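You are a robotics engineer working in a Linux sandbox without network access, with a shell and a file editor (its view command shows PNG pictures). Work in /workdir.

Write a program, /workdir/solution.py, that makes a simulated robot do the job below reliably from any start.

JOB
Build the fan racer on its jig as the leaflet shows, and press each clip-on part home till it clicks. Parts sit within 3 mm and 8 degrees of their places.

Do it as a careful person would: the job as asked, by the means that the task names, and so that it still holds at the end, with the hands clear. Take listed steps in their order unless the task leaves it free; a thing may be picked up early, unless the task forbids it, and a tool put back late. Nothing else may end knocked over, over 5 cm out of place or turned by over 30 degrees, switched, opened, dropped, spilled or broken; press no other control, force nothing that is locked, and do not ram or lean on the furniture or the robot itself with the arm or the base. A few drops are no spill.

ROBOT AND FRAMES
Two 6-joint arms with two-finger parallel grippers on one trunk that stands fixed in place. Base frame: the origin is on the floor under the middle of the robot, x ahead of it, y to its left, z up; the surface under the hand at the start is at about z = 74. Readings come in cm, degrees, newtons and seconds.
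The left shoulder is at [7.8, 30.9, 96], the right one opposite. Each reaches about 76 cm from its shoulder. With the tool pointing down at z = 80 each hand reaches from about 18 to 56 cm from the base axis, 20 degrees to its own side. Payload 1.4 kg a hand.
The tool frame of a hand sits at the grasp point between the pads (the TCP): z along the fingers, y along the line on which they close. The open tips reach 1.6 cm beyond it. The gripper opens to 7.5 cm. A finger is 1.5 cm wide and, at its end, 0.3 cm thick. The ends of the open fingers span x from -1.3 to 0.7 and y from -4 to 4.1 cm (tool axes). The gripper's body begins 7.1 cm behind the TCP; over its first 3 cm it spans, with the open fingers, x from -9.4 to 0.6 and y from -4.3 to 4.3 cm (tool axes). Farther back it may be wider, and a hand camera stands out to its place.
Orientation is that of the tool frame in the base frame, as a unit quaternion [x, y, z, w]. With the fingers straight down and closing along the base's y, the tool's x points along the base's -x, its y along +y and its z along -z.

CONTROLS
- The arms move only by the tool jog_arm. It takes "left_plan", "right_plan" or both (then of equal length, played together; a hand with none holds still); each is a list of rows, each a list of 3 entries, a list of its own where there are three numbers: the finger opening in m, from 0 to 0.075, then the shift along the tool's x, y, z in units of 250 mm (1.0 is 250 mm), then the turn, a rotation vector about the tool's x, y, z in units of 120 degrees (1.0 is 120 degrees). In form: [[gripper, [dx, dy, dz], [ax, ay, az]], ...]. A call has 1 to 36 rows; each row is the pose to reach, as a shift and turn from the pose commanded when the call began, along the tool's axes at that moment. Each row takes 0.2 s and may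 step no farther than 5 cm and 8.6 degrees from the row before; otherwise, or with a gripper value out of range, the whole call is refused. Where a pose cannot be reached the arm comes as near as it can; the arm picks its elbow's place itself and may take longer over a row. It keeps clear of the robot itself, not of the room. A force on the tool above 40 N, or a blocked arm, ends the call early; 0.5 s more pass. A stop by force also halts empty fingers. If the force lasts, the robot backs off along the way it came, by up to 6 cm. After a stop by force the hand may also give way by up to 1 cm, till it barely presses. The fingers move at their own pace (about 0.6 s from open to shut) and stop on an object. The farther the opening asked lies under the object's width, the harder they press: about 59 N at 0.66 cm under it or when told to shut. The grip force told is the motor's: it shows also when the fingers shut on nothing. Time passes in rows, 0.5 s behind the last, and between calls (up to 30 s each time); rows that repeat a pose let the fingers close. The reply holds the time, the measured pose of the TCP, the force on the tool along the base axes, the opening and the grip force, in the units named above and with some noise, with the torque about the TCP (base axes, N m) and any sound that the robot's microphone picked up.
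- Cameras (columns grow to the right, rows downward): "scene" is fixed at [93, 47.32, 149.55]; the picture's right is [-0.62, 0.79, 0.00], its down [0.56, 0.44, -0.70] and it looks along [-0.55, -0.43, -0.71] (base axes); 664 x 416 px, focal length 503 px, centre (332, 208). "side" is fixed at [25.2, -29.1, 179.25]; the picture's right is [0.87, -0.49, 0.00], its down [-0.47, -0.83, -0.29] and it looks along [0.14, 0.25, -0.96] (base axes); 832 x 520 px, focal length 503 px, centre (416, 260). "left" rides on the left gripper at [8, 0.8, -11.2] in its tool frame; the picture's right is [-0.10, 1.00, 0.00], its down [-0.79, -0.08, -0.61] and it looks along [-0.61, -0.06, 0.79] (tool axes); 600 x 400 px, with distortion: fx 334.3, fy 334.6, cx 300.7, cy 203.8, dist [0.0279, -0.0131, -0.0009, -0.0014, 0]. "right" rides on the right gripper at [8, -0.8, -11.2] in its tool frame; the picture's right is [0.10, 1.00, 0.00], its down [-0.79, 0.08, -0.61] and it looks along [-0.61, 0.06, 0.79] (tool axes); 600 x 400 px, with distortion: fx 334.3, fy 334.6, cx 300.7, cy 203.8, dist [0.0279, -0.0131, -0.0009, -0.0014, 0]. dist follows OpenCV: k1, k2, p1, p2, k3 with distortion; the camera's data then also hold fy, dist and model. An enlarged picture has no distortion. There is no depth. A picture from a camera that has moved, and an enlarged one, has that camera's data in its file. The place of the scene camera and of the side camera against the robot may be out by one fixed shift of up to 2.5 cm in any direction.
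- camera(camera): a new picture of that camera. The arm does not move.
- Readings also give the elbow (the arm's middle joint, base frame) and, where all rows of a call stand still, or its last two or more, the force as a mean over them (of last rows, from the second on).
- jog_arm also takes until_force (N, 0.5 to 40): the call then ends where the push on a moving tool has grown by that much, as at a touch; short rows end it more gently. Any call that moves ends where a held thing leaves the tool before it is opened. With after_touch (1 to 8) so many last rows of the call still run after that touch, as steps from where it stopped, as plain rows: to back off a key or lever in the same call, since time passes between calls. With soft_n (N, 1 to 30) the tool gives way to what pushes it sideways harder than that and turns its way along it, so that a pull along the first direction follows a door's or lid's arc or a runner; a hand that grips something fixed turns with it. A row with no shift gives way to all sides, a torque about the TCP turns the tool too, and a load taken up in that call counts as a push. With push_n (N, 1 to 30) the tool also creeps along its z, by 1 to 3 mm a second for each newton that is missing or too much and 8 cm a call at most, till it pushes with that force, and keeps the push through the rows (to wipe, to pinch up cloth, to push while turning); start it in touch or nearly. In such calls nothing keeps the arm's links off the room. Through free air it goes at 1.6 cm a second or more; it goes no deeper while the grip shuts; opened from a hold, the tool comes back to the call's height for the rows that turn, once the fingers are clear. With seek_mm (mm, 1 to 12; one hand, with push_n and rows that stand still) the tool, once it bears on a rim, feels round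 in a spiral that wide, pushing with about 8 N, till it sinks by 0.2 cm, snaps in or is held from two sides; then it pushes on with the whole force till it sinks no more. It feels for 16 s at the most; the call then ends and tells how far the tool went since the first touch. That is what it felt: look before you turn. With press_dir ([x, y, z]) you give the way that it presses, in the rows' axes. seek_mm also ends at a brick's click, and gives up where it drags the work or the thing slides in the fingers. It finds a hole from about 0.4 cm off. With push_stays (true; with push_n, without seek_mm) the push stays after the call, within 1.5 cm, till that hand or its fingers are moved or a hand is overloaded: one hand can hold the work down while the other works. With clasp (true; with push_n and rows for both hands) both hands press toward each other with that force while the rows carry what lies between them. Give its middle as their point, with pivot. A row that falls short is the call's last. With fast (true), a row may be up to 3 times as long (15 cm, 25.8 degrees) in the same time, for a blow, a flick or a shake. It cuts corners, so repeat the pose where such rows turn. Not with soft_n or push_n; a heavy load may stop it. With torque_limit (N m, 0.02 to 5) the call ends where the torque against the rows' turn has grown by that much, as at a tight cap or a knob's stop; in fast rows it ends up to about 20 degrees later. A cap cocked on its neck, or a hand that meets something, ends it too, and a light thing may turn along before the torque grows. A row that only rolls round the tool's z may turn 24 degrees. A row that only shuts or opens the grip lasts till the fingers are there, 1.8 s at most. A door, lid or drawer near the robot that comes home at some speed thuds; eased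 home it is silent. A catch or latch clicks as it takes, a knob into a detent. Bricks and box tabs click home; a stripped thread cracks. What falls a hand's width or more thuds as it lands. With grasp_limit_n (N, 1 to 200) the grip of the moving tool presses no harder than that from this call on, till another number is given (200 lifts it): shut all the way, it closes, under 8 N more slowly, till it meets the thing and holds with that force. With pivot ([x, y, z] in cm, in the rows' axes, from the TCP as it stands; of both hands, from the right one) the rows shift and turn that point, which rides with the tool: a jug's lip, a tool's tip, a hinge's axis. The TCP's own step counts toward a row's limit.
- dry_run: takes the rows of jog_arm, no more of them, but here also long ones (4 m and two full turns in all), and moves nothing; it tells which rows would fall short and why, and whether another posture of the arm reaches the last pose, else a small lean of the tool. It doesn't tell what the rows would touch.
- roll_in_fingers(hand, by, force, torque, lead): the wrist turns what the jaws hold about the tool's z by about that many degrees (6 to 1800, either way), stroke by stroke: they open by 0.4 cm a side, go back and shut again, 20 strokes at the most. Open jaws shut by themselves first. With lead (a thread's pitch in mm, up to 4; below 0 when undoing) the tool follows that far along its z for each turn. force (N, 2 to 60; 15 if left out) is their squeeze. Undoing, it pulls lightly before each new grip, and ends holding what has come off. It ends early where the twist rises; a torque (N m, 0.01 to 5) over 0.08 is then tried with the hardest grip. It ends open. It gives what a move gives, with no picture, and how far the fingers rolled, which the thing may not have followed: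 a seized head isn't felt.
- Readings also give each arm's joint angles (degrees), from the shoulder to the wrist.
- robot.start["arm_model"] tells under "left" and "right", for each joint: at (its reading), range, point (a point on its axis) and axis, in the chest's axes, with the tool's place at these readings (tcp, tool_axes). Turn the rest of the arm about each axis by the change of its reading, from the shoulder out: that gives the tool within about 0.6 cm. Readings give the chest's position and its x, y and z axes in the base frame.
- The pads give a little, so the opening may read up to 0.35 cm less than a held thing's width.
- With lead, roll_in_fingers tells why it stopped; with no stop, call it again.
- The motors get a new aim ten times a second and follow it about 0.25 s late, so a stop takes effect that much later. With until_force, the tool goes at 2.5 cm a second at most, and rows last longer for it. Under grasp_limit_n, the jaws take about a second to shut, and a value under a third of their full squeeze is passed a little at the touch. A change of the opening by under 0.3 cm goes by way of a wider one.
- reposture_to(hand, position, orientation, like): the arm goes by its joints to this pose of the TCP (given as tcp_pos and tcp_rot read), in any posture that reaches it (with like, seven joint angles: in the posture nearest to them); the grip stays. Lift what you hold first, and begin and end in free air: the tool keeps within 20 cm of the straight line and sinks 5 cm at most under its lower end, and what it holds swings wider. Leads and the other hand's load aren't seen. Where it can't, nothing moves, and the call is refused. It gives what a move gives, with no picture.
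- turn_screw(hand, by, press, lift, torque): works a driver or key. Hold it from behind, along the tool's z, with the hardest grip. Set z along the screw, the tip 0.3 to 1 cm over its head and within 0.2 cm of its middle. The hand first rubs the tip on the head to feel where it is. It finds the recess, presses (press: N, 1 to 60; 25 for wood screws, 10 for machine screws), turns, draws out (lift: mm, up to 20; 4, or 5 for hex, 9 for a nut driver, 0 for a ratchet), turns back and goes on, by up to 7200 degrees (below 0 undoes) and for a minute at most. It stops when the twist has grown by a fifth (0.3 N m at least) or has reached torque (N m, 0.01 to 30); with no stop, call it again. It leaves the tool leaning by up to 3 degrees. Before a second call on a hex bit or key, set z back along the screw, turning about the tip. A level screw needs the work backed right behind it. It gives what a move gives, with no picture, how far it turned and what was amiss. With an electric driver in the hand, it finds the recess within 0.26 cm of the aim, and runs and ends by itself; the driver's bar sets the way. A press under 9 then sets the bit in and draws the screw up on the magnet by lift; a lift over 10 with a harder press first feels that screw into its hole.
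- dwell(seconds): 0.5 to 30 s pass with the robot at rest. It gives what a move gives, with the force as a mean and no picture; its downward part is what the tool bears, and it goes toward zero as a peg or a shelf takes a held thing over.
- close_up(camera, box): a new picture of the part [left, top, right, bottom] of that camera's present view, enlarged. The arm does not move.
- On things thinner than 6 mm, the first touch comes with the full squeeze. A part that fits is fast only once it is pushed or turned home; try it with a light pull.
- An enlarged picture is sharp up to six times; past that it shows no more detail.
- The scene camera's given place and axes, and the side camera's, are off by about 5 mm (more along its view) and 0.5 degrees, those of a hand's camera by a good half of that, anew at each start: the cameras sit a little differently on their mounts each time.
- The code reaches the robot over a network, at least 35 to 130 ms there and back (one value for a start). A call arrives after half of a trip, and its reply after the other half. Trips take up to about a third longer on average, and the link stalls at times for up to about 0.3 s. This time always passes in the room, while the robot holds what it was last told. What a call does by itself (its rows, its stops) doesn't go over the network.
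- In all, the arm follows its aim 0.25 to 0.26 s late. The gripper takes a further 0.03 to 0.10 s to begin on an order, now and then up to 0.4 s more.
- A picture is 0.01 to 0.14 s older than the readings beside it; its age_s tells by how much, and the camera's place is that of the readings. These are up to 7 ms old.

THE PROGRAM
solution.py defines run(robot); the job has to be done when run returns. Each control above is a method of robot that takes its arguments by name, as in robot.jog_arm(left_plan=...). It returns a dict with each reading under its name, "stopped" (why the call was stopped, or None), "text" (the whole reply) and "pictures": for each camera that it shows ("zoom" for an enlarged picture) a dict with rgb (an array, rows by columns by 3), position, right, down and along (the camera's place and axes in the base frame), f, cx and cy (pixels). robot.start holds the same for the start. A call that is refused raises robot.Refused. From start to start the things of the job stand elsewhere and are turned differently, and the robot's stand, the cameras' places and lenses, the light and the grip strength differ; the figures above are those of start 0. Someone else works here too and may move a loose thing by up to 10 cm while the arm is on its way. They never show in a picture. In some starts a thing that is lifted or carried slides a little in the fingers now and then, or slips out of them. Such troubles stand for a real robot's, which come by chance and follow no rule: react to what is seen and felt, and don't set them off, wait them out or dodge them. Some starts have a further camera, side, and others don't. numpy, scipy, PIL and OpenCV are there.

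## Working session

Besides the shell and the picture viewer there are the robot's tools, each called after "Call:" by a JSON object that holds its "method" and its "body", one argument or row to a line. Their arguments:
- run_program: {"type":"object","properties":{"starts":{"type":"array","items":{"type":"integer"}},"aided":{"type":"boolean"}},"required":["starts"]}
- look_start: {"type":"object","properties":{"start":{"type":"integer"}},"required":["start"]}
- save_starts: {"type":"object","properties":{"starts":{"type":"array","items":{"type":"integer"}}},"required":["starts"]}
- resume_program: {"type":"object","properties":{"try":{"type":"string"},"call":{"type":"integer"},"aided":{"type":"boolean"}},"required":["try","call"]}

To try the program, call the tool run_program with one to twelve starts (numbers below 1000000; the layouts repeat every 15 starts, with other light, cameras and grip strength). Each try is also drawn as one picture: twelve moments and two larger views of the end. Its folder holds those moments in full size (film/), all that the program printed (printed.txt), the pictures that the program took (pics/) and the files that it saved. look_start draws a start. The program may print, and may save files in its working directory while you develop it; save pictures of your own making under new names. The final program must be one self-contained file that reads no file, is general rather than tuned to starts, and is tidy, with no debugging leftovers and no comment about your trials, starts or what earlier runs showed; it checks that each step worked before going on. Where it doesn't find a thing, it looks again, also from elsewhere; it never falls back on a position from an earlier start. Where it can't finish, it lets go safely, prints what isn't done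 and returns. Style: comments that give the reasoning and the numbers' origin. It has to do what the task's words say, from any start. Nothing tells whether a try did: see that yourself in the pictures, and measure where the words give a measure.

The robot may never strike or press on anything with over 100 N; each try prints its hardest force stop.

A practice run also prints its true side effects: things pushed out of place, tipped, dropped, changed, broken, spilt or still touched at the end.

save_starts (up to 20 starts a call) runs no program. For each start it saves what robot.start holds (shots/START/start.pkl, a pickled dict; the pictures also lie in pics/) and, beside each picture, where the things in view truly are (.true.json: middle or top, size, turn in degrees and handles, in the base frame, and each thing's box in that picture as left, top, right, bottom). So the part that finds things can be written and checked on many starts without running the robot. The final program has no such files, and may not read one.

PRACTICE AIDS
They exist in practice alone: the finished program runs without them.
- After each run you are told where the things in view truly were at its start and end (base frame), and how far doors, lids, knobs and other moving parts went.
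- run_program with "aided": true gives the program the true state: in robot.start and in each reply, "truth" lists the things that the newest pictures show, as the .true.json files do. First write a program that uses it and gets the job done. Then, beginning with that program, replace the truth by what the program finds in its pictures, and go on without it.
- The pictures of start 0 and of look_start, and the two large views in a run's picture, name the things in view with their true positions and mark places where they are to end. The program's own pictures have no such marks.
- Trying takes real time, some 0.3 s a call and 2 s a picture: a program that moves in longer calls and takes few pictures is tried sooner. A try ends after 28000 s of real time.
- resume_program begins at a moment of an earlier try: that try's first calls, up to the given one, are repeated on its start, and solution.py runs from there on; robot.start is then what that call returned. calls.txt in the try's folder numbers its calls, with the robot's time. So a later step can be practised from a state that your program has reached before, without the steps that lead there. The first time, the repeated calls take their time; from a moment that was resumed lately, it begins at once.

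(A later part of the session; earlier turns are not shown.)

```bash
cd /workdir; cat src/a_geo.py src/b_models.py src/c_fit.py
```

```text
import time
from itertools import product

import cv2
import numpy as np
from scipy.spatial import ConvexHull
from scipy.spatial.transform import Rotation

# ---------------------------------------------------------------------------------------------
# Geometry. Lengths are in cm, poses are 4 x 4 matrices.
# ---------------------------------------------------------------------------------------------
EX, EY, EZ = np.eye(3)
rad, deg = np.radians, np.degrees
norm = np.linalg.norm


def unit(v):
    v = np.asarray(v, float)
    return v / np.maximum(norm(v, axis=-1, keepdims=True), 1e-12)


def rotv(v):
    """The rotation matrix of a rotation vector (radians)."""
    return cv2.Rodrigues(np.asarray(v, float))[0]


def logr(R):
    """The rotation vector of a rotation matrix."""
    return Rotation.from_matrix(R[:3, :3]).as_rotvec()


def pose(R=None, p=(0, 0, 0)):
    T = np.eye(4)
    if R is not None:
        T[:3, :3] = R
    T[:3, 3] = p
    return T


def shift(x, y, z):
    return pose(None, (x, y, z))


def turn(axis, degrees):
    return pose(rotv(unit(axis) * rad(degrees)))


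def inv(T):
    return pose(T[:3, :3].T, -T[:3, :3].T @ T[:3, 3])


def apply(T, points):
    return np.asarray(points, float) @ T[:3, :3].T + T[:3, 3]


def moved(T, v):
    """T shifted by v along the outer axes."""
    return pose(T[:3, :3], T[:3, 3] + v)


def nudged(T, twist):
    """T turned about its own origin by twist[:3] and shifted by twist[3:], in the outer axes."""
    return pose(rotv(twist[:3]) @ T[:3, :3], T[:3, 3] + twist[3:])


def gap(A, B):
    """The twist that nudges B to A."""
    return np.r_[logr(A[:3, :3] @ B[:3, :3].T), A[:3, 3] - B[:3, 3]]


def apart(A, B):
    """How far two poses differ, in cm and degrees."""
    g = gap(A, B)
    return norm(g[3:]), deg(norm(g[:3]))


def skew(v):
    return np.array([[0, -v[2], v[1]], [v[2], 0, -v[0]], [-v[1], v[0], 0]])


def aligning(a, b):
    """The least rotation that takes the direction a to the direction b."""
    c = np.cross(a, b)
    if norm(c) < 1e-9 and np.dot(a, b) < 0:
        return rotv(unit(np.cross(a, [0.31, 0.55, 0.77])) * np.pi)
    return rotv(unit(c) * np.arctan2(norm(c), np.dot(a, b)))


class Piece:
    """A convex solid of one paint: the hull of some points, grown by a rounding radius."""

    def __init__(self, points, paint, rounding=0.0, trust=1.0):
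        points = np.asarray(points, float)
        hull = ConvexHull(points)
        same = np.abs(hull.equations[:, None] - hull.equations[None]).max(2) < 1e-5
        firsts, face = np.unique(same.argmax(1), return_inverse=True)
        self.normals = hull.equations[firsts, :3]
        self.levels = rounding - hull.equations[firsts, 3]
        edges = [(*np.delete(hull.simplices[i], k), face[i], face[j])
                 for i, others in enumerate(hull.neighbors) for k, j in enumerate(others)
                 if i < j and face[i] != face[j]]
        edges = np.array(edges)
        self.ends = points[edges[:, :2]]
        self.sides = edges[:, 2:]
        self.corners = points[hull.vertices]
        self.middle = (self.corners.min(0) + self.corners.max(0)) / 2
        self.radius = norm(self.corners - self.middle, axis=1).max() + 1.8 * rounding
        self.paint, self.rounding, self.trust = paint, rounding, trust


def box(xs, ys, zs, paint, rounding=0.0, trust=1.0):
    spans = [(min(s) + rounding, max(s) - rounding) for s in (xs, ys, zs)]
    return Piece(list(product(*spans)), paint, rounding, trust)


def slab(half_x, half_y, corner, zs, paint, rounding=0.0, at=(0, 0), facets=3):
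    """An upright block whose plan has round corners."""
    arc = rad(np.linspace(0, 90, facets + 1))
    plan = [(sx * (half_x - corner + (corner - rounding) * np.cos(a)) + at[0],
             sy * (half_y - corner + (corner - rounding) * np.sin(a)) + at[1])
            for a in arc for sx in (-1, 1) for sy in (-1, 1)]
    return Piece([(x, y, z) for x, y in plan for z in (zs[0] + rounding, zs[1] - rounding)], paint, rounding)


def lathe(profile, axis, at, paint, facets=20, trust=1.0):
    """A convex solid of revolution from (height, radius) pairs along the axis with that number."""
    arc = np.arange(facets) * 2 * np.pi / facets
    fair = 2 / (1 + np.cos(np.pi / facets))     # so that the facets lie as far in as the corners lie out
    points = [(h, r * fair * np.cos(a), r * fair * np.sin(a)) for h, r in profile for a in arc]
    return Piece(np.roll(points, axis, axis=1) + at, paint, trust=trust)


def prism(outline, axis, span, paint, rounding=0.0, trust=1.0):
    """An outline in the two other axes (in their natural order), drawn out along the axis with that number."""
    return Piece([np.insert(np.array(p, float), axis, h) for p in outline for h in span], paint, rounding, trust)


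def cast(origin, rays, solids):
    """What each ray meets first among solids, a list of (pieces, pose): its range, the solid's
    number (-1 for none), the piece's paint and the normal there."""
    n = len(rays)
    reach, who = np.full(n, 1e4), np.full(n, -1)
    paint, normal = np.full(n, -1), np.zeros((n, 3))
    for number, (pieces, T) in enumerate(solids):
        o, d = (origin - T[:3, 3]) @ T[:3, :3], rays @ T[:3, :3]
        to = np.array([p.middle for p in pieces]) - o
        clear = (to ** 2).sum(1) - np.array([p.radius for p in pieces]) ** 2
        near = (d @ to.T > np.sqrt(np.maximum(clear, 0))) | (clear < 0)
        for k in np.flatnonzero(near.any(0)):
            piece, which = pieces[k], np.flatnonzero(near[:, k])
            slope = d[which] @ piece.normals.T
            t = (piece.levels - piece.normals @ o) / np.where(np.abs(slope) < 1e-9, 1e-9, slope)
            entry = np.where(slope < 0, t, -1e9)
            face, first = entry.argmax(1), entry.max(1)
            hit = (first < np.where(slope < 0, 1e9, t).min(1)) & (first > 0) & (first < reach[which])
            which = which[hit]
            reach[which], who[which], paint[which] = first[hit], number, piece.paint
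            normal[which] = piece.normals[face[hit]] @ T[:3, :3].T
    return reach, who, paint, normal

# ---------------------------------------------------------------------------------------------
# Models
# ---------------------------------------------------------------------------------------------
# Paint: its usual colour in the pictures, and how much its two hues and its brightness vary.
PAINTS = dict(
    MAT=((58, 84, 64), (0.09, 0.08, 0.45)), WOOD=((165, 132, 88), (0.10, 0.12, 0.5)),
    BOARD=((115, 78, 42), (0.15, 0.15, 0.6)), WHITE=((170, 166, 155), (0.07, 0.08, 0.45)),
    LABEL=((190, 175, 140), (0.07, 0.09, 0.4)), COPPER=((150, 78, 42), (0.2, 0.2, 0.5)),
    BRASS=((125, 100, 45), (0.15, 0.3, 0.6)), BLACK=((36, 36, 36), (0.09, 0.09, 0.6)),
    BLUE=((36, 70, 125), (0.25, 0.16, 0.5)), ORANGE=((165, 72, 26), (0.2, 0.22, 0.5)),
    RED=((150, 30, 28), (0.3, 0.15, 0.5)), YELLOW=((195, 148, 28), (0.12, 0.4, 0.45)),
    PINK=((205, 110, 122), (0.17, 0.1, 0.45)), STEEL=((115, 115, 110), (0.16, 0.14, 0.8)),
    CHROME=((65, 80, 66), (0.25, 0.25, 0.8)), PRINT=((70, 95, 130), (0.45, 0.35, 0.8)),
    HIDDEN=((40, 40, 40), (0.1, 0.1, 0.6)), ROOM=((110, 105, 98), (0.3, 0.3, 0.9)))
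(MAT, WOOD, BOARD, WHITE, LABEL, COPPER, BRASS, BLACK, BLUE, ORANGE, RED, YELLOW, PINK, STEEL, CHROME, PRINT,
 HIDDEN, ROOM) = range(len(PAINTS))
_logs = np.log(np.array([colour for colour, _ in PAINTS.values()], float) + 8)
TONES = np.c_[_logs[:, 0] - _logs[:, 1], _logs[:, 2] - _logs[:, 1], _logs.mean(1)]
PLAY = np.array([play for _, play in PAINTS.values()])

# ---------------------------------------------------------------------------------------------
# Measuring: the edges of the models are fitted to the edges in the pictures.
# ---------------------------------------------------------------------------------------------
class Node:
    """An unknown pose, with what is believed about it before any picture is looked at."""

    def __init__(self, T, cm=None, degrees=None, spread=None):
        self.T, self.prior = T.copy(), T.copy()
        self.free = cm is not None or spread is not None
        if cm is not None:
            spread = np.diag(np.r_[rad(np.ones(3) * degrees), np.ones(3) * cm] ** 2)
        self.spread = spread if self.free else np.zeros((6, 6))
        self.firmness = np.linalg.inv(spread) if self.free else None


class Thing:
    """A model at a pose. Only things with a weight have their edges measured; all of them hide others."""

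    def __init__(self, pieces, node, weight=1.0, lines=None):
        self.pieces, self.weight, self.lines = pieces, weight, lines
        self.node = node if isinstance(node, Node) else Node(node)


def camera_pose(picture):
    u, _, v = np.linalg.svd(np.array([picture["right"], picture["down"], picture["along"]], float).T)
    return pose(u @ v, picture["position"])


def tones(rgb):
    """Two hues and the brightness as logarithms, so that light and colour cast only add to them."""
    r, g, b = np.moveaxis(np.log(np.asarray(rgb, np.float32) + 8), -1, 0)
    return np.stack([r - g, b - g, (r + g + b) / 3], -1)


class View:
    """A picture without distortion, the node of its camera, and the fingers that stand in its way."""

    def __init__(self, picture, eye, tint=(0, 0), hand=None):
        rgb = np.ascontiguousarray(picture["rgb"][..., :3])
        self.f, self.centre = float(picture["f"]), np.array([picture["cx"], picture["cy"]], float)
        if picture.get("dist") is not None:
            K = np.array([[self.f, 0, self.centre[0] - 0.5], [0, self.f, self.centre[1] - 0.5], [0, 0, 1]])
            raw = K.copy()
            raw[1, 1] = picture.get("fy", self.f)
            rgb = cv2.undistort(rgb, raw, np.array(picture["dist"], float), None, K)
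        self.rgb = cv2.GaussianBlur(rgb.astype(np.float32), (0, 0), 0.7)
        self.size = np.array(rgb.shape[1::-1])
        self.eye, self.tint, self.hand = eye, np.r_[tint, 0], hand

    def pixels(self, points):
        inside = apply(inv(self.eye.T), points)
        return inside[..., :2] / np.maximum(inside[..., 2:], 1e-3) * self.f + self.centre

    def rays(self, pixels):
        flat = (np.asarray(pixels, float) - self.centre) / self.f
        return unit(np.concatenate([flat, np.ones(flat.shape[:-1] + (1,))], -1)) @ self.eye.T[:3, :3].T

    def on_level(self, pixels, z):
        rays, origin = self.rays(pixels), self.eye.T[:3, 3]
        return origin + rays * (z - origin[2]) / np.minimum(rays[..., 2:], -1e-3)

    def holds(self, pixels, margin=0):
        return ((pixels > margin) & (pixels < self.size - margin)).all(-1)

    def colours(self, pixels):
        where = np.asarray(pixels - 0.5, np.float32).reshape(len(pixels), -1, 2)
        found = cv2.remap(self.rgb, where, None, cv2.INTER_LINEAR, borderMode=cv2.BORDER_REPLICATE)
        return found.reshape(pixels.shape[:-1] + (3,))

    def solids(self, things):
        found = [(t.pieces, t.node.T) for t in things]
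        return found + [(self.hand[0], self.eye.T @ self.hand[1])] if self.hand else found


def model_edges(thing, origin):
    """The outlines and creases of a thing as seen from origin: their ends, the way out of the
    solid, whether each is an outline, its rounding and how far it is trusted."""
    T, found = thing.node.T, []
    o = (origin - T[:3, 3]) @ T[:3, :3]
    for piece in thing.pieces:
        if not piece.trust:
            continue
        a, b = piece.normals[piece.sides[:, 0]], piece.normals[piece.sides[:, 1]]
        to = o - piece.ends[:, 0]
        front_a, front_b = (a * to).sum(1) > 0, (b * to).sum(1) > 0
        outline = front_a != front_b
        keep = outline | (front_a & front_b & ((a * b).sum(1) < 0.8))     # a crease bends by over 37 degrees
        ends, outline, mean = piece.ends[keep], outline[keep], unit(a + b)[keep]
        across = unit(np.cross(ends[:, 1] - ends[:, 0], to[keep]))
        across *= np.where((across * mean).sum(1) < 0, -1, 1)[:, None]
        ends = ends + piece.rounding * np.where(outline[:, None], across, mean)[:, None]
        found.append(np.c_[ends.reshape(-1, 6), across, outline,
                           np.full((len(ends), 2), (piece.rounding, piece.trust))])
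    found = np.vstack(found) if found else np.zeros((0, 12))
    return apply(T, found[:, :6].reshape(-1, 2, 3)), found[:, 6:9] @ T[:3, :3].T, found[:, 9] > 0, *found[:, 10:].T


def spaced(view, ends, spacing):
    """Points about spacing pixels apart on those parts of some segments that lie in the view, and
    the segment of each."""
    inside = apply(inv(view.eye.T), ends)
    low, high = np.zeros(len(ends)), np.ones(len(ends))
    (left, top), (right, bottom) = (4 - view.centre) / view.f, (view.size - 4 - view.centre) / view.f
    for wall in ((1, 0, -left), (-1, 0, right), (0, 1, -top), (0, -1, bottom)):
        a, b = (inside @ wall).T
        cut = a / np.where(np.abs(a - b) < 1e-9, 1e-9, a - b)
        low, high = np.where(a < 0, np.maximum(low, cut), low), np.where(b < 0, np.minimum(high, cut), high)
        high[(a < 0) & (b < 0)] = -1
    cuts = np.c_[low, np.maximum(low, high)]
    tips = inside[:, :1] + cuts[..., None] * (inside[:, 1:] - inside[:, :1])
    depth = np.maximum(tips[..., 2], 1e-3)
    length = norm(np.diff(tips[..., :2] / depth[..., None], axis=1)[:, 0], axis=1) * view.f
    golden = np.arange(len(ends)) * 0.618 % 1      # short segments take turns at getting a point
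    counts = np.where(high > low, np.minimum(length / spacing + golden, 40), 0).astype(int)
    which = np.repeat(np.arange(len(ends)), counts)
    s = (np.arange(len(which)) - np.repeat(np.cumsum(counts) - counts, counts) + 0.5) / counts[which]
    s = s * depth[which, 0] / (s * depth[which, 0] + (1 - s) * depth[which, 1])     # evenly in the picture
    s = cuts[which, 0] + s * (cuts[which, 1] - cuts[which, 0])
    return ends[which, 0] + s[:, None] * (ends[which, 1] - ends[which, 0]), which


class Marks:
    """Points on the visible edges (or printed lines) of one thing in one view, and where they are found."""

    def __init__(self, view, things, thing, spacing, printed=False):
        self.view, self.thing, self.printed = view, thing, printed
        origin, T = view.eye.T[:3, 3], thing.node.T
        if printed:
            ends = apply(T, thing.lines)
            out, outline = np.cross(ends[:, 1] - ends[:, 0], EZ), np.zeros(len(ends), bool)
            rounding, trust = np.zeros(len(ends)), np.ones(len(ends))
        else:
            ends, out, outline, rounding, trust = model_edges(thing, origin)
        points, which = spaced(view, ends, spacing)
        self.count = len(points)
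        if not self.count:
            return
        far = norm(points - origin, axis=1)
        pixels = view.pixels(points)
        along = unit(view.pixels(points + 0.01 * unit(ends[which, 1] - ends[which, 0])) - pixels)
        across = along[:, ::-1] * (1, -1)
        across *= np.where(((view.pixels(points + 0.01 * unit(out[which])) - pixels) * across).sum(1) < 0, -1, 1)[:, None]
        # A ray to each side tells whether the edge is in sight and which colours meet there.
        side = (1.5 + 0.5 * rounding[which] * view.f / far)[:, None] * across
        side = side * 4 if printed else side
        solids, me = view.solids(things), things.index(thing)
        hits = cast(origin, view.rays(np.vstack([pixels - side, pixels + side])), solids)
        reach, who, paint, normal = (h.reshape(2, self.count, *h.shape[1:]) for h in hits)
        slack = 0.25 + 8 * norm(side, axis=1) * far / view.f
        keep = (who[0] == me) & (np.abs(reach[0] - far) < slack) & (reach[1] > far - slack)
        keep &= (who[1] == me) | (outline[which] & (reach[1] > far - 0.3))
        keep &= (paint[1] != HIDDEN) & (paint[0] != HIDDEN)
        if printed:
            keep &= (paint == MAT).all(0)
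        else:
            keep &= (paint[0] != paint[1]) | ((normal[0] * normal[1]).sum(1) < 0.85)
        self.count = int(keep.sum())
        self.points, self.across = apply(inv(T), points[keep]), across[keep]
        self.paint, self.lit = paint[:, keep], normal[:, keep, 2]
        self.scale = view.f / far[keep]
        # The points of one edge err together, so a long edge counts for less than their number.
        crowd = np.bincount(which[keep], minlength=1)[which[keep]] * spacing / self.scale
        self.trust = trust[which[keep]] * thing.weight * spacing / self.scale / np.sqrt(0.3 * np.maximum(crowd, 0.3))
        self.trust = np.minimum(self.trust, thing.weight) * np.where(self.paint[0] == self.paint[1], 0.4, 1)

    def search(self, reach):
        """Finds the likeliest edge within reach pixels across each point."""
        view = self.view
        self.pixels = view.pixels(apply(self.thing.node.T, self.points))
        steps = np.arange(-reach - 4, reach + 5)
        grid = self.pixels[:, None] + steps[:, None] * self.across[:, None]
        along = (self.across[:, ::-1] * (1, -1))[:, None]
        rgb = sum(view.colours(grid + k * along) for k in (-2, 0, 2)) / 3
        tone = tones(rgb) - view.tint
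        at = lambda a, k: a[:, 3 + k:len(steps) - 3 + k]
        if self.printed:
            light = tone[..., 2]
            strength = at(light, 0) - (at(light, -3) + at(light, 3)) / 2
            ridge = at(light, 0) - np.maximum(at(light, -3), at(light, 3))
            hue = ((at(tone, 3) + at(tone, -3))[..., :2] / 2 - TONES[MAT, :2]) / 0.2
            score = np.clip(ridge / 0.06, 0, 1) * np.exp(-0.5 * (hue ** 2).sum(-1))
        else:
            inner, outer = (at(tone, -2) + at(tone, -3)) / 2, (at(tone, 2) + at(tone, 3)) / 2
            strength = norm(at(rgb, 1) - at(rgb, -1), axis=-1) / (at(rgb, 0).mean(-1) + 25) ** 0.5
            want, play = TONES[self.paint][:, :, None], PLAY[self.paint][:, :, None]
            same = (self.paint[0] == self.paint[1])[:, None, None]
            step = want[0] - want[1] + 0.4 * (self.lit[0] - self.lit[1])[:, None, None] * EZ
            miss = ((inner - outer - step) / (np.hypot(*play) * np.where(same, (1, 1, 0.7), 1))) ** 2
            for seen, k in ((inner, 0), (outer, 1)):
                miss[..., :2] += 0.5 * ((seen - want[k])[..., :2] / np.hypot(play[k][..., :2], 0.08)) ** 2
            score = strength ** 2 / (strength ** 2 + 0.6) / (1 + miss.sum(-1) / 6) ** 3
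        before, here, after = strength[:, :-2], strength[:, 1:-1], strength[:, 2:]
        score = score[:, 1:-1] * ((here >= before) & (here > after)) * view.holds(grid[:, 4:-4], 3)
        best = (score / (1 + (steps[4:-4] / reach) ** 2)).argmax(1)
        before, here, after, self.score = (a[np.arange(self.count), best] for a in (before, here, after, score))
        self.offset = steps[4:-4][best] + 0.5 * (after - before) / np.maximum(2 * here - before - after, 1e-6)
        self.score = np.minimum(self.score / 0.5, 1)

    def errors(self):
        """How far the found edges lie from the model's (pixels), and how that changes as a point moves."""
        view, points = self.view, apply(self.thing.node.T, self.points)
        inside = apply(inv(view.eye.T), points)
        error = self.offset - ((view.pixels(points) - self.pixels) * self.across).sum(1)
        slope = np.c_[self.across, -(self.across * inside[:, :2]).sum(1) / inside[:, 2]] * view.f / inside[:, 2:]
        return error, slope @ view.eye.T[:3, :3].T, points

    def noise(self):
        """An edge is found to about half a pixel, and the models are right to about 0.15 mm."""
        return np.hypot(0.45, 0.015 * self.scale)


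class Tie:
    """The belief that one node (a held part) keeps the pose relative in the frame of another (a camera)."""

    def __init__(self, carrier, rider, relative, spread):
        self.carrier, self.rider, self.relative, self.firmness = carrier, rider, relative, np.linalg.inv(spread)

    def terms(self):
        R, arm = self.carrier.T[:3, :3], self.rider.T[:3, 3] - self.carrier.T[:3, 3]
        by_rider = np.kron(np.eye(2), R.T)
        by_carrier = -by_rider @ np.block([[np.eye(3), np.zeros((3, 3))], [-skew(arm), np.eye(3)]])
        return gap(inv(self.carrier.T) @ self.rider.T, self.relative), by_carrier, by_rider


class Fit:
    """Fits all free nodes of some views and things at once, searching ever closer (reaches, in cm at
    the thing) to where the last round left the edges."""

    def __init__(self, views, things, reaches=(0.5, 0.25, 0.12, 0.06), tie=None, spacing=7):
        nodes = [v.eye for v in views] + [t.node for t in things] + ([tie.carrier, tie.rider] if tie else [])
        self.nodes = [n for n in dict.fromkeys(nodes) if n.free]
        self.tie = tie
        for reach in reaches:
            self.marks = []
            for view, thing in product(views, things):
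                if thing.weight and (view.eye.free or thing.node.free or not self.nodes):
                    sparse = spacing if thing.node.free else 2 * spacing
                    self.marks.append(Marks(view, things, thing, sparse))
                    if thing.lines is not None and reach < 1.6:     # farther off, one line passes for the next
                        self.marks.append(Marks(view, things, thing, sparse, printed=True))
            self.marks = [m for m in self.marks if m.count]
            for m in self.marks:
                m.reach = int(np.clip(reach * np.median(m.scale), 3, 60))
                m.search(m.reach)
            for narrowing in (1, 0.5, 0.25, 0.15):
                self.improve(narrowing)

    def span(self, node):
        k = 6 * self.nodes.index(node)
        return slice(k, k + 6)

    def improve(self, narrowing):
        """One Gauss-Newton step, in which edges that are far off count for little."""
        n = 6 * len(self.nodes)
        H, g = np.zeros((n, n)), np.zeros(n)
        for node in self.nodes:
            H[self.span(node), self.span(node)] += node.firmness
            g[self.span(node)] += node.firmness @ gap(node.prior, node.T)
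        for m in self.marks:
            error, slope, points = m.errors()
            noise = m.noise()
            m.agreed = m.score / (1 + (error / np.maximum(2.5 * noise, narrowing * m.reach)) ** 2) ** 2
            J = np.zeros((m.count, n))
            for node, sign in ((m.thing.node, 1), (m.view.eye, -1)):
                if node.free:
                    J[:, self.span(node)] += sign * np.c_[np.cross(points - node.T[:3, 3], slope), slope]
            weighted = J.T * (m.agreed * m.trust / noise ** 2)
            H, g = H + weighted @ J, g + weighted @ error
        if self.tie:
            error, J = self.tie_terms()
            H, g = H + J.T @ self.tie.firmness @ J, g - J.T @ self.tie.firmness @ error
        self.spread = np.linalg.inv(H)
        step = self.spread @ g
        for node in self.nodes:
            node.T = nudged(node.T, step[self.span(node)])
            node.spread = self.spread[self.span(node), self.span(node)]

    def tie_terms(self):
        error, by_carrier, by_rider = self.tie.terms()
        J = np.zeros((6, 6 * len(self.nodes)))
        for node, by in ((self.tie.carrier, by_carrier), (self.tie.rider, by_rider)):
            if node.free:
                J[:, self.span(node)] = by
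        return error, J

    def support(self, thing=None, view=None, printed=False):
        """The share of the expected edges that was found in its place, and how many were expected."""
        chosen = [m for m in self.marks
                  if thing in (None, m.thing) and view in (None, m.view) and m.printed == printed]
        total = sum(m.trust.sum() for m in chosen)
        return sum((m.agreed * m.trust).sum() for m in chosen) / max(total, 1e-6), sum(m.count for m in chosen)


def mat_tint(rgb, tint=(0, 0)):
    """The colour cast of a picture: how far its commonest green lies from the mat's usual one."""
    hues = tones(rgb[::4, ::4, :3]).reshape(-1, 3)[:, :2] - TONES[MAT, :2]
    found = np.array(tint, float)
    for width in (0.15, 0.1, 0.07, 0.05, 0.05):
        weight = np.exp(-0.5 * ((hues - found) ** 2).sum(1) / width ** 2) * (hues[:, 0] < 0.24)
        found = weight @ hues / max(weight.sum(), 1e-6)
    return found if weight.mean() > 0.02 else np.array(tint, float)


def paint_odds(rgb, tint):
    """For each pixel, how likely each paint is."""
    tone = tones(rgb) - tint
    miss = (((tone[..., None, :] - TONES) / PLAY) ** 2).sum(-1)
    like = (1 + miss / 8) ** -5.5 / PLAY.prod(1)
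    like[..., [HIDDEN, CHROME, PRINT]] = 0
    return like / like.sum(-1, keepdims=True)


def align_roughly(view, things, rng):
    """Moves a camera, within what is believed of it, to where the colours of its picture agree best with
    the things. The edge fit takes over from there."""
    eye, cell = view.eye, view.size[0] / 100
    columns, rows = np.meshgrid(*(np.arange(cell / 2, n, cell) for n in view.size))
    rays = view.rays(np.c_[columns.ravel(), rows.ravel()])
    reach, who, paint, _ = cast(eye.T[:3, 3], rays, view.solids(things))
    painted = paint.reshape(rows.shape).astype(np.float32)
    hidden = cv2.dilate((painted == HIDDEN).astype(np.uint8), np.ones((3, 3))) > 0
    kernel = np.ones((9, 9))
    border = (cv2.dilate(painted, kernel) != cv2.erode(painted, kernel)) & ~hidden & (painted >= 0)
    chosen = rng.permutation(np.flatnonzero(border))[:1500]
    if len(chosen) < 50:
        return
    points, paint = eye.T[:3, 3] + rays[chosen] * reach[chosen, None], paint[chosen]
    weight = np.bincount(paint)[paint] ** -0.4      # small patches tell more than their size
    odds = paint_odds(cv2.resize(view.rgb, None, fx=2 / cell, fy=2 / cell, interpolation=cv2.INTER_AREA), view.tint)
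    for alike in ([WOOD, BOARD, LABEL, BRASS], [WHITE, LABEL, STEEL], [BLACK, STEEL], [ORANGE, COPPER]):
        odds[..., alike] = np.maximum(odds[..., alike], 0.7 * odds[..., alike].sum(-1, keepdims=True))
    odds[..., [CHROME, PRINT]] = odds[..., [MAT, BLUE]]
    blind = cv2.resize(hidden.astype(np.uint8), odds.shape[1::-1], interpolation=cv2.INTER_NEAREST) > 0
    odds[blind] = 0.4
    mean, spread, firmness = np.zeros(6), 2 * eye.spread, np.linalg.inv(eye.spread)
    for blur in (3, 2.5, 2, 1.5, 1, 1):
        soft = cv2.copyMakeBorder(cv2.GaussianBlur(odds.astype(np.float32), (0, 0), blur), 1, 1, 1, 1, cv2.BORDER_CONSTANT)
        soft[[0, -1]] = soft[:, [0, -1]] = 0.4
        twists = rng.multivariate_normal(mean, spread, 400)
        turns = Rotation.from_rotvec(twists[:, :3]).as_matrix() @ eye.T[:3, :3]
        inside = (points - eye.T[:3, 3] - twists[:, None, 3:]) @ turns
        at = (inside[..., :2] / np.maximum(inside[..., 2:], 1e-3) * view.f + view.centre) * 2 / cell + 1
        at = np.clip(at, 0, np.array(soft.shape[1::-1]) - 1).astype(int)
        score = soft[at[..., 1], at[..., 0], paint] @ weight / weight.sum()
        best = twists[np.argsort(0.001 * (twists @ firmness * twists).sum(1) - score)[:30]]
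        mean, spread = best.mean(0), 1.3 * np.cov(best.T) + 0.003 * eye.spread
    eye.T = nudged(eye.T, mean)
```

```bash
cd /workdir; cat dev/lib.py dev/pm.py dev/t2.py dev/P.json dev/base.py dev/kin0.py dev/dv.py dev/e1.py
```

```text
import sys,pickle,json,glob
sys.path.insert(0,'/workdir/dev')
for f in ('src/a_geo.py','src/b_models.py','src/c_fit.py','dev/pm.py'): exec(open('/workdir/'+f).read())
from dv import load
from mont import mont
np.set_printoptions(suppress=True,precision=3,linewidth=170)
def meas(r,side): return pose(Rotation.from_quat(r[side+'_tcp_rot']).as_matrix(),r[side+'_tcp_pos'])
def draw(view,fit,scale=1,flip=None,crop=None):
    im=np.clip(view.rgb[...,::-1],0,255).astype(np.uint8)
    if scale!=1: im=cv2.resize(im,None,fx=scale,fy=scale,interpolation=cv2.INTER_CUBIC)
    im=np.ascontiguousarray(im)
    for m in fit.marks:
        if m.view is view:
            px=view.pixels(apply(m.thing.node.T,m.points))*scale
            for p,a in zip(px,m.agreed):
                c=(0,255,0) if a>.4 else (0,255,255) if a>.1 else (0,0,255)
                cv2.circle(im,tuple(np.round((p-.5)*8).astype(int)),5 if scale<1.5 else 8,c,-1,cv2.LINE_AA,3)
    if crop is not None:
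        c=(np.array(crop)*scale).astype(int); im=im[max(0,c[1]):c[3],max(0,c[0]):c[2]]
    if (view.hand is not None) if flip is None else flip: im=np.ascontiguousarray(im[::-1,::-1])
    return im
def truths(s):
    seen={}
    for f in glob.glob(f'/workdir/shots/{s%15}/pics/*.true.json'):
        for t in json.load(open(f))['things']: seen[(t['name'],tuple(t['centre']))]=t
    return [t for k,t in sorted(seen.items())]
def matpose(s):
    g=[t for t in truths(s) if t['name']=='fan guard'][0]['centre']; return shift(g[0],g[1]+22,75.2)
def mkviews(x,cm=1.,degrees=4):
    cam=x['cam']; T=camera_pose(x['pics'][0]); eye=Node(T,cm,degrees); hand=None
    if cam in('left','right'): hand=(fingers(x['r'][cam+'_width']),inv(T)@meas(x['r'],cam))
    return [View(p,eye,hand=hand) for p in x['pics']]
def carpose(M,p=P): return M@shift(p['cx'],0,p['h'])@turn(EZ,-90)
rng=np.random.default_rng(0)
def locate(V,th,fine=True):
    t=mat_tint(V[0].rgb)
    for v in V: v.tint=np.r_[t,0]
    align_roughly(V[0],th,rng); f=Fit(V[:1],th,(1.2,.7,.4,.25))
    if fine: f=Fit(V,th,(.25,.12,.08))
    return f
def shapefit(p,keys,scenes,build,reach,sig=.3,iters=1,p0=None,verbose=True):
    """scenes: list of (views, things, roles) ; build(p)->dict role->pieces ; roles: dict thing->role"""
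    p0=p0 or dict(p)
    for it in range(iters):
        B=build(p); eps=.002
        Bs=[build({**p,k:p[k]+eps}) for k in keys]
        n=len(keys); H=np.eye(n)/sig**2; g=np.array([p0[k]-p[k] for k in keys])/sig**2; sup=[]
        for V,things,roles in scenes:
            for t,r in roles.items(): t.pieces=B[r]
            f=Fit(V,things,(reach*1.5,reach),spacing=5); f.improve(.3); m6=6*len(f.nodes)
            A=np.zeros((m6+n,m6+n)); b=np.zeros(m6+n); A[:m6,:m6]=np.linalg.inv(f.spread)
            for m in f.marks:
                if m.thing not in roles or m.printed: continue
                err,slope,pts=m.errors(); o=m.view.eye.T[:3,3]
                J=np.zeros((m.count,m6+n))
                for node,sign in ((m.thing.node,1),(m.view.eye,-1)):
                    if node.free: J[:,f.span(node)]+=sign*np.c_[np.cross(pts-node.T[:3,3],slope),slope]
                def near(pieces,idx=None):
                    E=model_edges(Thing(pieces,m.thing.node),o)[0]
                    d=E[:,1]-E[:,0]; dd=(d*d).sum(1)
                    s=np.clip((pts@d.T-(E[:,0]*d).sum(1))/dd,0,1)
                    D2=(pts**2).sum(1)[:,None]-2*pts@E[:,0].T+(E[:,0]**2).sum(1)-2*s*(pts@d.T-(E[:,0]*d).sum(1))+s*s*dd
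                    j=D2.argmin(1); return E[j,0]+s[np.arange(len(j)),j][:,None]*d[j]
                base=B[roles[m.thing]]; c0=near(base)
                for k in range(n):
                    new=Bs[k][roles[m.thing]]
                    if all(a.ends.shape==b_.ends.shape and np.allclose(a.ends,b_.ends) and a.rounding==b_.rounding for a,b_ in zip(base,new)): continue
                    d=(near(new)-c0)/eps; d[norm(d,axis=1)>4]=0
                    J[:,m6+k]=(d*slope).sum(1)
                w=m.agreed*m.trust/m.noise()**2
                X=(J.T*w)@J; X[:m6,:m6]=0; A+=X; b[m6:]+=((J.T*w)@err)[m6:]
            K=A[m6:,:m6]@np.linalg.inv(A[:m6,:m6])
            H+=A[m6:,m6:]-K@A[:m6,m6:]; g+=b[m6:]
            sup.append(np.mean([f.support(t)[0] for t in roles]))
        C=np.linalg.inv(H); st=C@g
        for k,s in zip(keys,st): p[k]+=float(np.clip(1.3*s,-.15,.15))
        if verbose: print('support',np.round(np.mean(sup),3),'step',np.abs(st).max().round(3),flush=True)
    return dict(zip(keys,np.sqrt(np.diag(C)))),sup
# parametric models (dev)
P=dict(h=1.1,cx=4.5,pl=13.5,pw=2.5,pt=.5,pc=.6,jl=14.1,jw=2.45,e0=13.55,e1=13.95,ew=1.7,et=-.2,s0=2.55,s1=3.05,st=-.1,sa=-3.6,sb=8.0,sl=.9,
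 pr=.23,ph=.45,pr2=.11,ph2=.7,bx=-12.5,by=.9,a1=-9.,a2=2.3,kd=1.,sx=-4.6,sy=1.9,jx=-.6,jy=.7,y1=4.6,y2=6.8,gx=10.2,gy=1.9,f1=11.6,f2=12.7,
 cy0=1.95,cy1=2.45,c0=.2,c1=.7,c2=.55,ch=1.15,cv=.7,cb=.4,w1=-7.1,w2=-2.1,wt=.25,wh=.65,wy=1.4,wl=.65,wv=.4,wtt=.1,t0=-1.9,t1=4.3,ty=.7,tw=.17,
 mx=16.,my=37.,l0=-15.6,l1=-13.4,ly=7.5,r0=4.9,r1=12.6,ra=21.0,rb=23.6,rc=29.6,rd=32.2,rw=.2,rh=.25)
def peg(p,x,y,paint=WHITE,z=0):
    return lathe([(z,p['pr']),(z+p['ph'],p['pr']),(z+p['ph2'],p['pr2'])],2,(x,y,0),paint,12)
def chassis(p):
    L=[slab(p['pl'],p['pw'],p['pc'],(-p['pt'],0),WHITE,.04),box((-p['jl'],p['jl']),(-p['jw'],p['jw']),(-p['h'],-p['pt']),BOARD,trust=.4)]
    for s in (-1,1):
        L.append(box((s*p['e0'],s*p['e1']),(-p['ew'],p['ew']),(-p['pt'],p['et']),BOARD,.03,trust=.5))
        for x in (p['sa'],p['sb']): L.append(box((x-p['sl'],x+p['sl']),(s*p['s0'],s*p['s1']),(-p['h'],p['st']),BOARD,.03,trust=.5))
        L+=[peg(p,p['bx'],s*p['by']),peg(p,p['sx'],s*p['sy']),peg(p,p['jx'],s*p['jy'],BRASS),peg(p,p['gx'],s*p['gy'])]
        L.append(box((p['t0'],p['t1']),(s*p['ty']-p['tw'],s*p['ty']+p['tw']),(-.1,.005),COPPER))
        for a in (p['a1'],p['a2']):
            L.append(peg(p,a+s*p['kd'],0))
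            L.append(box((a-p['c0'],a+p['c0']),(s*p['cy0'],s*p['cy1']),(0,p['cb']),WHITE))
            for t in (-1,1):
                L.append(prism([(a+t*u,z) for u,z in((p['c0'],0),(p['c1'],0),(p['c1'],p['ch']),(p['c2'],p['ch']),(p['c0'],p['cv']))],1,(s*p['cy0'],s*p['cy1']),WHITE))
        w=p['w1'] if s<0 else p['w2']
        L.append(prism([(w+s*u,z) for u,z in((0,0),(p['wt'],0),(p['wt'],p['wh']),(p['wt']-p['wtt'],p['wh']),(0,p['wv']))],1,(-p['wy'],p['wy']),WHITE))
        for t in (-1,1):
            L.append(prism([(t*(p['wy']+u),z) for u,z in((0,0),(p['wt'],0),(p['wt'],p['wh']),(p['wt']-p['wtt'],p['wh']),(0,p['wv']))],0,(w+s*p['wt'],w-s*p['wl']),WHITE))
    L+=[peg(p,p[k],0) for k in('y1','y2','f1','f2')]
    return L
def mat(p):
    L=[box((-p['mx'],p['mx']),(-p['my'],p['my']),(-.03,0),MAT),box((-p['mx'],p['mx']),(-p['my'],p['my']),(-1.2,-.03),BOARD,trust=0),
       box((p['l0'],p['l1']),(-p['ly'],p['ly']),(-.02,.005),LABEL),box((-19,70),(-75,60),(-3,-1.2),WOOD,trust=0)]
    L+=[box((p['r0'],p['r1']),(p[k]-p['rw'],p[k]+p['rw']),(0,p['rh']),BOARD,trust=.5) for k in('ra','rb','rc','rd')]
    return L
GRID=np.array([[(x,-36,0),(x,36,0)] for x in range(-15,16,5)]+[[(-15,y,0),(15,y,0)] for y in range(-35,36,5)],float)
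def fingers(w):
    L=[]
    for s in(-1,1):
        prof=[(1.6,-.6,.3),(-1.1,-3.4,.75)]
        L.append(Piece([(x,s*(w/2+y),z) for z,xb,t in prof for x in(xb,.65) for y in(0,t)],HIDDEN,.12,0))
        prof=[(-1.1,-3.4,.75),(-6.,-8.5,2.9),(-7.5,-9.4,2.9)]
        L.append(Piece([(x,s*(w/2+y),z) for z,xb,t in prof for x in(xb,.65) for y in(0,t)],HIDDEN,.12,0))
    L.append(box((-9.4,.7),(-4.8,4.8),(-11,-6.9),HIDDEN,trust=0))
    return L
exec(open('/workdir/dev/lib.py').read())
P.update(h=1.3,pw=2.5)
def build(p):
    C=chassis(p); Tc=shift(p['cx'],0,p['h'])@turn(EZ,-90)
    for c in C:
        c.ends=apply(Tc,c.ends); c.corners=apply(Tc,c.corners); c.middle=apply(Tc,c.middle); c.normals=c.normals@Tc[:3,:3].T; c.levels=c.levels+c.normals@Tc[:3,3]
    return dict(mat=mat(p),car=C)
scenes=[]
for run,s,ids in (('005',0,[(0,1,2,3),(10,11,12,13),(20,),(21,),(22,),(23,),(24,),(25,),(56,),(57,),(58,),(53,),(55,),(45,),(36,)]),('006_start8',8,None)):
    D=load(run); M=matpose(s)
    if ids is None: ids=[(i,) for i,x in enumerate(D) if x['tag']=='chassis']
    for g in ids:
        B=build(P); th=[Thing(B['mat'],M,lines=GRID),Thing(B['car'],M)]
        V=mkviews(D[g[0]],1.,3 if len(g)==1 else .7)
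        for i in g[1:]: V.append(View(D[i]['pics'][0],V[0].eye))
        f=locate(V,th); G=gap(V[0].eye.T,V[0].eye.prior)
        print(run,g,np.round(f.support()[0],2),np.round(f.support(printed=True)[0],2),deg(G[:3]),G[3:],V[0].tint)
        if f.support()[0]>.15: scenes.append((V,th,{th[0]:'mat',th[1]:'car'}))
p0=dict(P)
shapefit(P,['h','cx','pl','pw','pt','jw','jl','mx','my','a1','a2','w1','w2','ch','cy1'],scenes,build,.3,iters=4,p0=p0)
print({k:round(v,3) for k,v in P.items() if v!=p0[k]})
for reach in (.2,.12,.07): sd,sup=shapefit(P,list(P),scenes,build,reach,iters=2,p0=p0)
print(' '.join(f'{k}={v:.3f}~{sd[k]:.2f}' for k,v in P.items())); print(np.round(sup,2))
json.dump(P,open('/workdir/dev/P.json','w'))
ims=[]
for k in (1,2,3,4,7,10):
    V,th,_=scenes[k]; f=Fit(V,th,(.07,),spacing=4); ims.append(draw(V[-1],f))
mont(ims,2,780,500)
{"h": 1.404275486932401, "cx": 4.518778606748826, "pl": 13.424257190037073, "pw": 2.414667948676967, "pt": 0.5837689186858519, "pc": 0.5332752028391615, "jl": 14.003419175433644, "jw": 2.3933375340535235, "e0": 13.446144299684494, "e1": 14.023078776924304, "ew": 1.6153405125301616, "et": -0.17267596259571852, "s0": 2.443028475573932, "s1": 3.004206174635393, "st": -0.167481100263597, "sa": -3.7244475655601716, "sb": 7.773981992828798, "sl": 0.9040340811169915, "pr": 0.24553928153053994, "ph": 0.633201345863766, "pr2": 0.12311763661151795, "ph2": 0.8013278887951111, "bx": -12.419294956485128, "by": 0.9008868379588759, "a1": -9.018036796817531, "a2": 1.9777661619627842, "kd": 0.900206932159276, "sx": -4.524728367670774, "sy": 1.9317211861963792, "jx": -0.7215946413606728, "jy": 0.6993800766405185, "y1": 4.579770738487458, "y2": 6.580427973196348, "gx": 9.977374582194164, "gy": 2.004917186986678, "f1": 11.4860389945338, "f2": 12.533721574351345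, "cy0": 1.6951262160400695, "cy1": 2.3121847371386903, "c0": 0.17806295575859082, "c1": 0.660017266336726, "c2": 0.4286096812787636, "ch": 1.2054769028756072, "cv": 0.8421881139905818, "cb": 0.43404475225209127, "w1": -7.017222599642092, "w2": -2.0700365781138435, "wt": 0.31512830199079933, "wh": 0.7065507320328703, "wy": 1.3495617494255547, "wl": 0.6037457648127871, "wv": 0.4688348942751295, "wtt": 0.176525535679818, "t0": -2.0545989883429145, "t1": 4.368403598633762, "ty": 0.6990977995548646, "tw": 0.1890180191904997, "mx": 15.950353297016663, "my": 36.88665674302349, "l0": -15.537748646531085, "l1": -13.546721225588321, "ly": 7.446459762242623, "r0": 4.742020974718159, "r1": 12.302093153238344, "ra": 21.21166497860585, "rb": 23.733748063021267, "rc": 29.74140486596539, "rd": 32.28112616107455, "rw": 0.21433660556221562, "rh": 0.3646310089316635}import time,pickle,json
R0=np.diag([-1.,1.,-1.])
def toolR(head,tilt,roll=0):
    return rotv([0,0,np.radians(head)])@rotv([0,-np.radians(tilt),0])@R0@rotv([0,0,np.radians(roll)])
def meas(r,side): return pose(Rot.from_quat(r[side+'_tcp_rot']).as_matrix(),r[side+'_tcp_pos'])
def camT(p): return pose(np.array([p['right'],p['down'],p['along']]).T,p['position'])
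LOG=[]
class Arm:
    def __init__(s,robot,side):
        s.robot=robot; s.side=side; s.cmd=meas(robot.start,side); s.g=0.075; s.last=robot.start
        s.eye=inv(s.cmd)@camT(robot.start['pictures'][side])
    def row(s,T):
        D=inv(s.cmd)@T
        return [s.g,list(D[:3,3]/25),list(np.degrees(Rot.from_matrix(D[:3,:3]).as_rotvec())/120)]
    def line(s,T,step=3.0,ang=7.0,n=None,A=None):
        A=s.cmd if A is None else A
        D=inv(A)@T; rv=Rot.from_matrix(D[:3,:3]).as_rotvec()
        n=n or max(1,int(np.ceil(max(np.linalg.norm(D[:3,3])/step,np.degrees(np.linalg.norm(rv))/ang))))
        return [A@pose(rotv(rv*k/n),D[:3,3]*k/n) for k in range(1,n+1)]
    def play(s,Ts,g=None,hold=0,quiet=False,**kw):
        if g is not None: s.g=g
        Ts=list(Ts)+[Ts[-1]]*hold
        for i in range(0,len(Ts),36):
            r=s.robot.jog_arm(**{s.side+'_plan':[s.row(T) for T in Ts[i:i+36]]},**kw)
            s.cmd=Ts[i:i+36][-1].copy()
        s.last=r; T=s.cmd
        M=meas(r,s.side); E=Rot.from_matrix(M[:3,:3]@T[:3,:3].T).as_rotvec()
        if not quiet: print(s.side,'go',np.round(T[:3,3],2),'err',np.round(M[:3,3]-T[:3,3],2),np.round(np.degrees(E),2),'F',r[s.side+'_wrist_force'],'w',r[s.side+'_width'],r['stopped'],'t',r['time'])
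        return r
    def go(s,T,g=None,hold=0,step=3.0,ang=7.0,n=None,**kw): return s.play(s.line(T,step,ang,n),g,hold,**kw)
    def swing(s,T,lift=90,hold=2,**kw):
        """joint-space path, kept above lift"""
        qa,qb=ik(s.side,s.cmd),ik(s.side,T); za,zb=s.cmd[2,3],T[2,3]
        way=[]
        for t in np.linspace(0,1,9):
            X=fk(s.side,qa+(qb-qa)*t)
            if 0<t<1:
                for dz in np.arange(0,max(0,lift-X[2,3]),.5)[::-1]:
                    Y=X.copy(); Y[2,3]+=dz
                    if okq(ik(s.side,Y)): X=Y; break
            way.append(X)
        Ts=[]
        for A,B in zip(way[:-1],way[1:]): Ts+=s.line(B,4.5,8,A=A)
        return s.play(Ts,hold=hold,**kw)
    def viewpose(s,P,az,el,D=19,pix=(300,110),zmin=82):
        """camera looks at P along azimuth az, el below the horizon"""
        want=np.array([np.cos(np.radians(el))*np.cos(np.radians(az)),np.cos(np.radians(el))*np.sin(np.radians(az)),-np.sin(np.radians(el))])
        ray=s.eye[:3,:3]@unit([(pix[0]-300.7)/334.3,(pix[1]-203.8)/334.3,1]); best=None
        for head in range(-180,180,20):
          for tilt in range(0,61,10):
            for roll in range(-180,180,15):
                R=toolR(head,tilt,roll); v=R@ray
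                cost=np.degrees(np.arccos(np.clip(v@want,-1,1)))+.05*tilt
                if best and cost>best[0]: continue
                p=np.asarray(P)-D*v-R@s.eye[:3,3]
                if min(p[2]+2*R[2,2]-4.3*abs(R[2,1]),p[2]-9.4*R[2,0]-7*R[2,2]-4.3*abs(R[2,1]),(P-D*v)[2]-4)<zmin: continue
                T=pose(R,p)
                if okq(ik(s.side,T)): best=(cost,T)
        return best
    def shoot(s,tag,boxes,dw=1.0):
        r=s.robot.dwell(seconds=dw)
        p=s.robot.camera(camera=s.side)['pictures'][s.side]; out=[p]
        for b in boxes: out.append(s.robot.close_up(camera=s.side,box=list(b))['pictures']['zoom'])
        save(tag,s.side,out,r)
def save(tag,cam,pics,r=None):
    n=len(LOG); LOG.append(tag)
    for k,p in enumerate(pics): cv2.imwrite(f'd{n:03d}_{k}.png',p['rgb'][...,::-1])
    pickle.dump(dict(tag=tag,cam=cam,pics=[{k:v for k,v in p.items() if k!='rgb'} for p in pics],r={k:v for k,v in (r or {}).items() if k!='pictures'}),open(f'd{n:03d}.pkl','wb'))
def proj(p,P):
    X=(np.asarray(P)-p['position'])@camT(p)[:3,:3]; return X[:2]/X[2]*p['f']+[p['cx'],p['cy']]
import numpy as np, cv2
from scipy.spatial.transform import Rotation as Rot
def rotv(v): return cv2.Rodrigues(np.asarray(v,float))[0]
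def pose(R,p):
    T=np.eye(4); T[:3,:3]=R; T[:3,3]=p; return T
def inv(T): return pose(T[:3,:3].T,-T[:3,:3].T@T[:3,3])
def unit(v): v=np.asarray(v,float); return v/np.linalg.norm(v)
BASE={'left':np.array([6.,30.,96.]),'right':np.array([6.,-30.,96.])}
L1,L2,EL=26.4,25.224,13.762
EZ=np.array([0,0,1.])
def fk(side,q):
    a,q2,q4,q5,s,ro=np.radians(q)
    er=np.array([np.cos(a),np.sin(a),0]); n=np.array([-np.sin(a),np.cos(a),0])
    d=lambda t: np.sin(t)*er+np.cos(t)*EZ
    u=d(q2+q4+q5)
    W=BASE[side]+2*er+L1*d(q2)+L2*d(q2+q4-np.radians(EL))+7.4*u
    z=np.cos(s)*u+np.sin(s)*n; x0=np.cross(n,u); x=np.cos(ro)*x0+np.sin(ro)*np.cross(z,x0)
    return pose(np.array([x,np.cross(z,x),z]).T,W+16.63*z+4.4*x)
def ik(side,T):
    R=T[:3,:3]; x=R[:,0]; z=R[:,2]
    W=T[:3,3]-16.63*z-4.4*x-BASE[side]
    a=np.arctan2(W[1],W[0]); er=np.array([np.cos(a),np.sin(a),0]); n=np.array([-np.sin(a),np.cos(a),0])
    zr,zn,zz=z@er,z@n,z[2]
    h=np.hypot(zr,zz); ur,uz=zr/h,zz/h
    r=np.hypot(W[0],W[1])-2-7.4*ur; zc=W[2]-7.4*uz
    d=np.hypot(r,zc)
    c=(d*d-L1*L1-L2*L2)/(2*L1*L2)
    bend=np.arccos(np.clip(c,-1,1))
    q2=np.degrees(np.arctan2(r,zc)-np.arctan2(L2*np.sin(bend),L1+L2*np.cos(bend))); q4=np.degrees(bend)+EL
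    q5=np.degrees(np.arctan2(ur,uz))%360-q2-q4
    u=ur*er+uz*EZ; x0=np.cross(n,u); y0=np.cross(z,x0)
    return np.array([np.degrees(a),q2,q4,q5,np.degrees(np.arcsin(zn)),np.degrees(np.arctan2(x@y0,x@x0))])
LO=np.array([-100,-30,32,-82,-75,-112]); HI=np.array([100,110,165,84,75,112])
def okq(q): return bool(np.all(q>=LO) and np.all(q<=HI))
import sys,glob,pickle,cv2,numpy as np
sys.path.insert(0,'/workdir/dev')
from mont import mont
def load(run):
    d=glob.glob(f'/workdir/runs/{run}*')[0]; out=[]
    for f in sorted(glob.glob(d+'/**/d[0-9][0-9][0-9].pkl',recursive=True)):
        x=pickle.load(open(f,'rb'))
        for k,p in enumerate(x['pics']): p['rgb']=cv2.imread(f[:-4]+f'_{k}.png')[...,::-1].copy()
        out.append(x)
    return out
if __name__=='__main__':
    D=load(sys.argv[1])
    if len(sys.argv)==2: print([(i,x['tag'][-8:],x['cam'][:2]) for i,x in enumerate(D)])
    else:
        cols,w=int(sys.argv[2]),int(sys.argv[3]); ims=[];lab=[]
        for a in sys.argv[4:]:
            i,k=(a.split('.')+['-1'])[:2]; x=D[int(i)]; im=x['pics'][int(k)]['rgb'][...,::-1]
            if x['cam'] in('left','right'): im=im[::-1,::-1]
            ims.append(np.ascontiguousarray(im)); lab.append(a)
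        mont(ims,cols,w,w*2//3,labels=lab)
def run(robot):
    A={s:Arm(robot,s) for s in ('left','right')}
    L,R=A['left'],A['right']
    R.swing(pose(toolR(-30,0),[26,-40,98]),quiet=True)
    L.swing(pose(toolR(0,0),[38,14,92]),quiet=True)
    R.swing(pose(toolR(90,53),[36,-8,96]))
    for g in (0.075,0.05,0.03,0.015,0.0):
        L.go(L.cmd,g=g,hold=4); L.shoot('own%g'%g,[(180,120,420,280)])
        if g in (0.075,0.0): R.shoot('side%g'%g,[(240,110,360,190)],dw=.5)
    for roll in (45,90,-45):
        L.go(pose(toolR(roll,0),[38,14,92]),g=0.03,hold=3); R.shoot('roll%g'%roll,[(240,110,360,190)],dw=.5)
    R.swing(pose(toolR(-30,0),[26,-40,98]),quiet=True)
    for g in (0.075,0.05,0.03,0.015,0.0):
        R.go(R.cmd,g=g,hold=4,quiet=True); R.shoot('rown%g'%g,[(180,120,420,280)],dw=.5)
    T=pose(toolR(-20,30),[52,12,86]); L.swing(T); 
    for k in range(3): r=robot.dwell(seconds=.5); print(r['left_tcp_pos'])
    for ax in range(3):
        for d in (.1,.2,.4,.6,.5,.4,.2,0,-.2,0):
            X=T.copy(); X[ax,3]+=d; r=L.go(X,hold=1,quiet=True)
            print(ax,d,np.round(np.array(r['left_tcp_pos'])-T[:3,3],2),r['left_wrist_force'])
            if d in(.6,-.2,0): save('step%d_%g'%(ax,d),'left',[robot.camera(camera='left')['pictures']['left']],r)
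```

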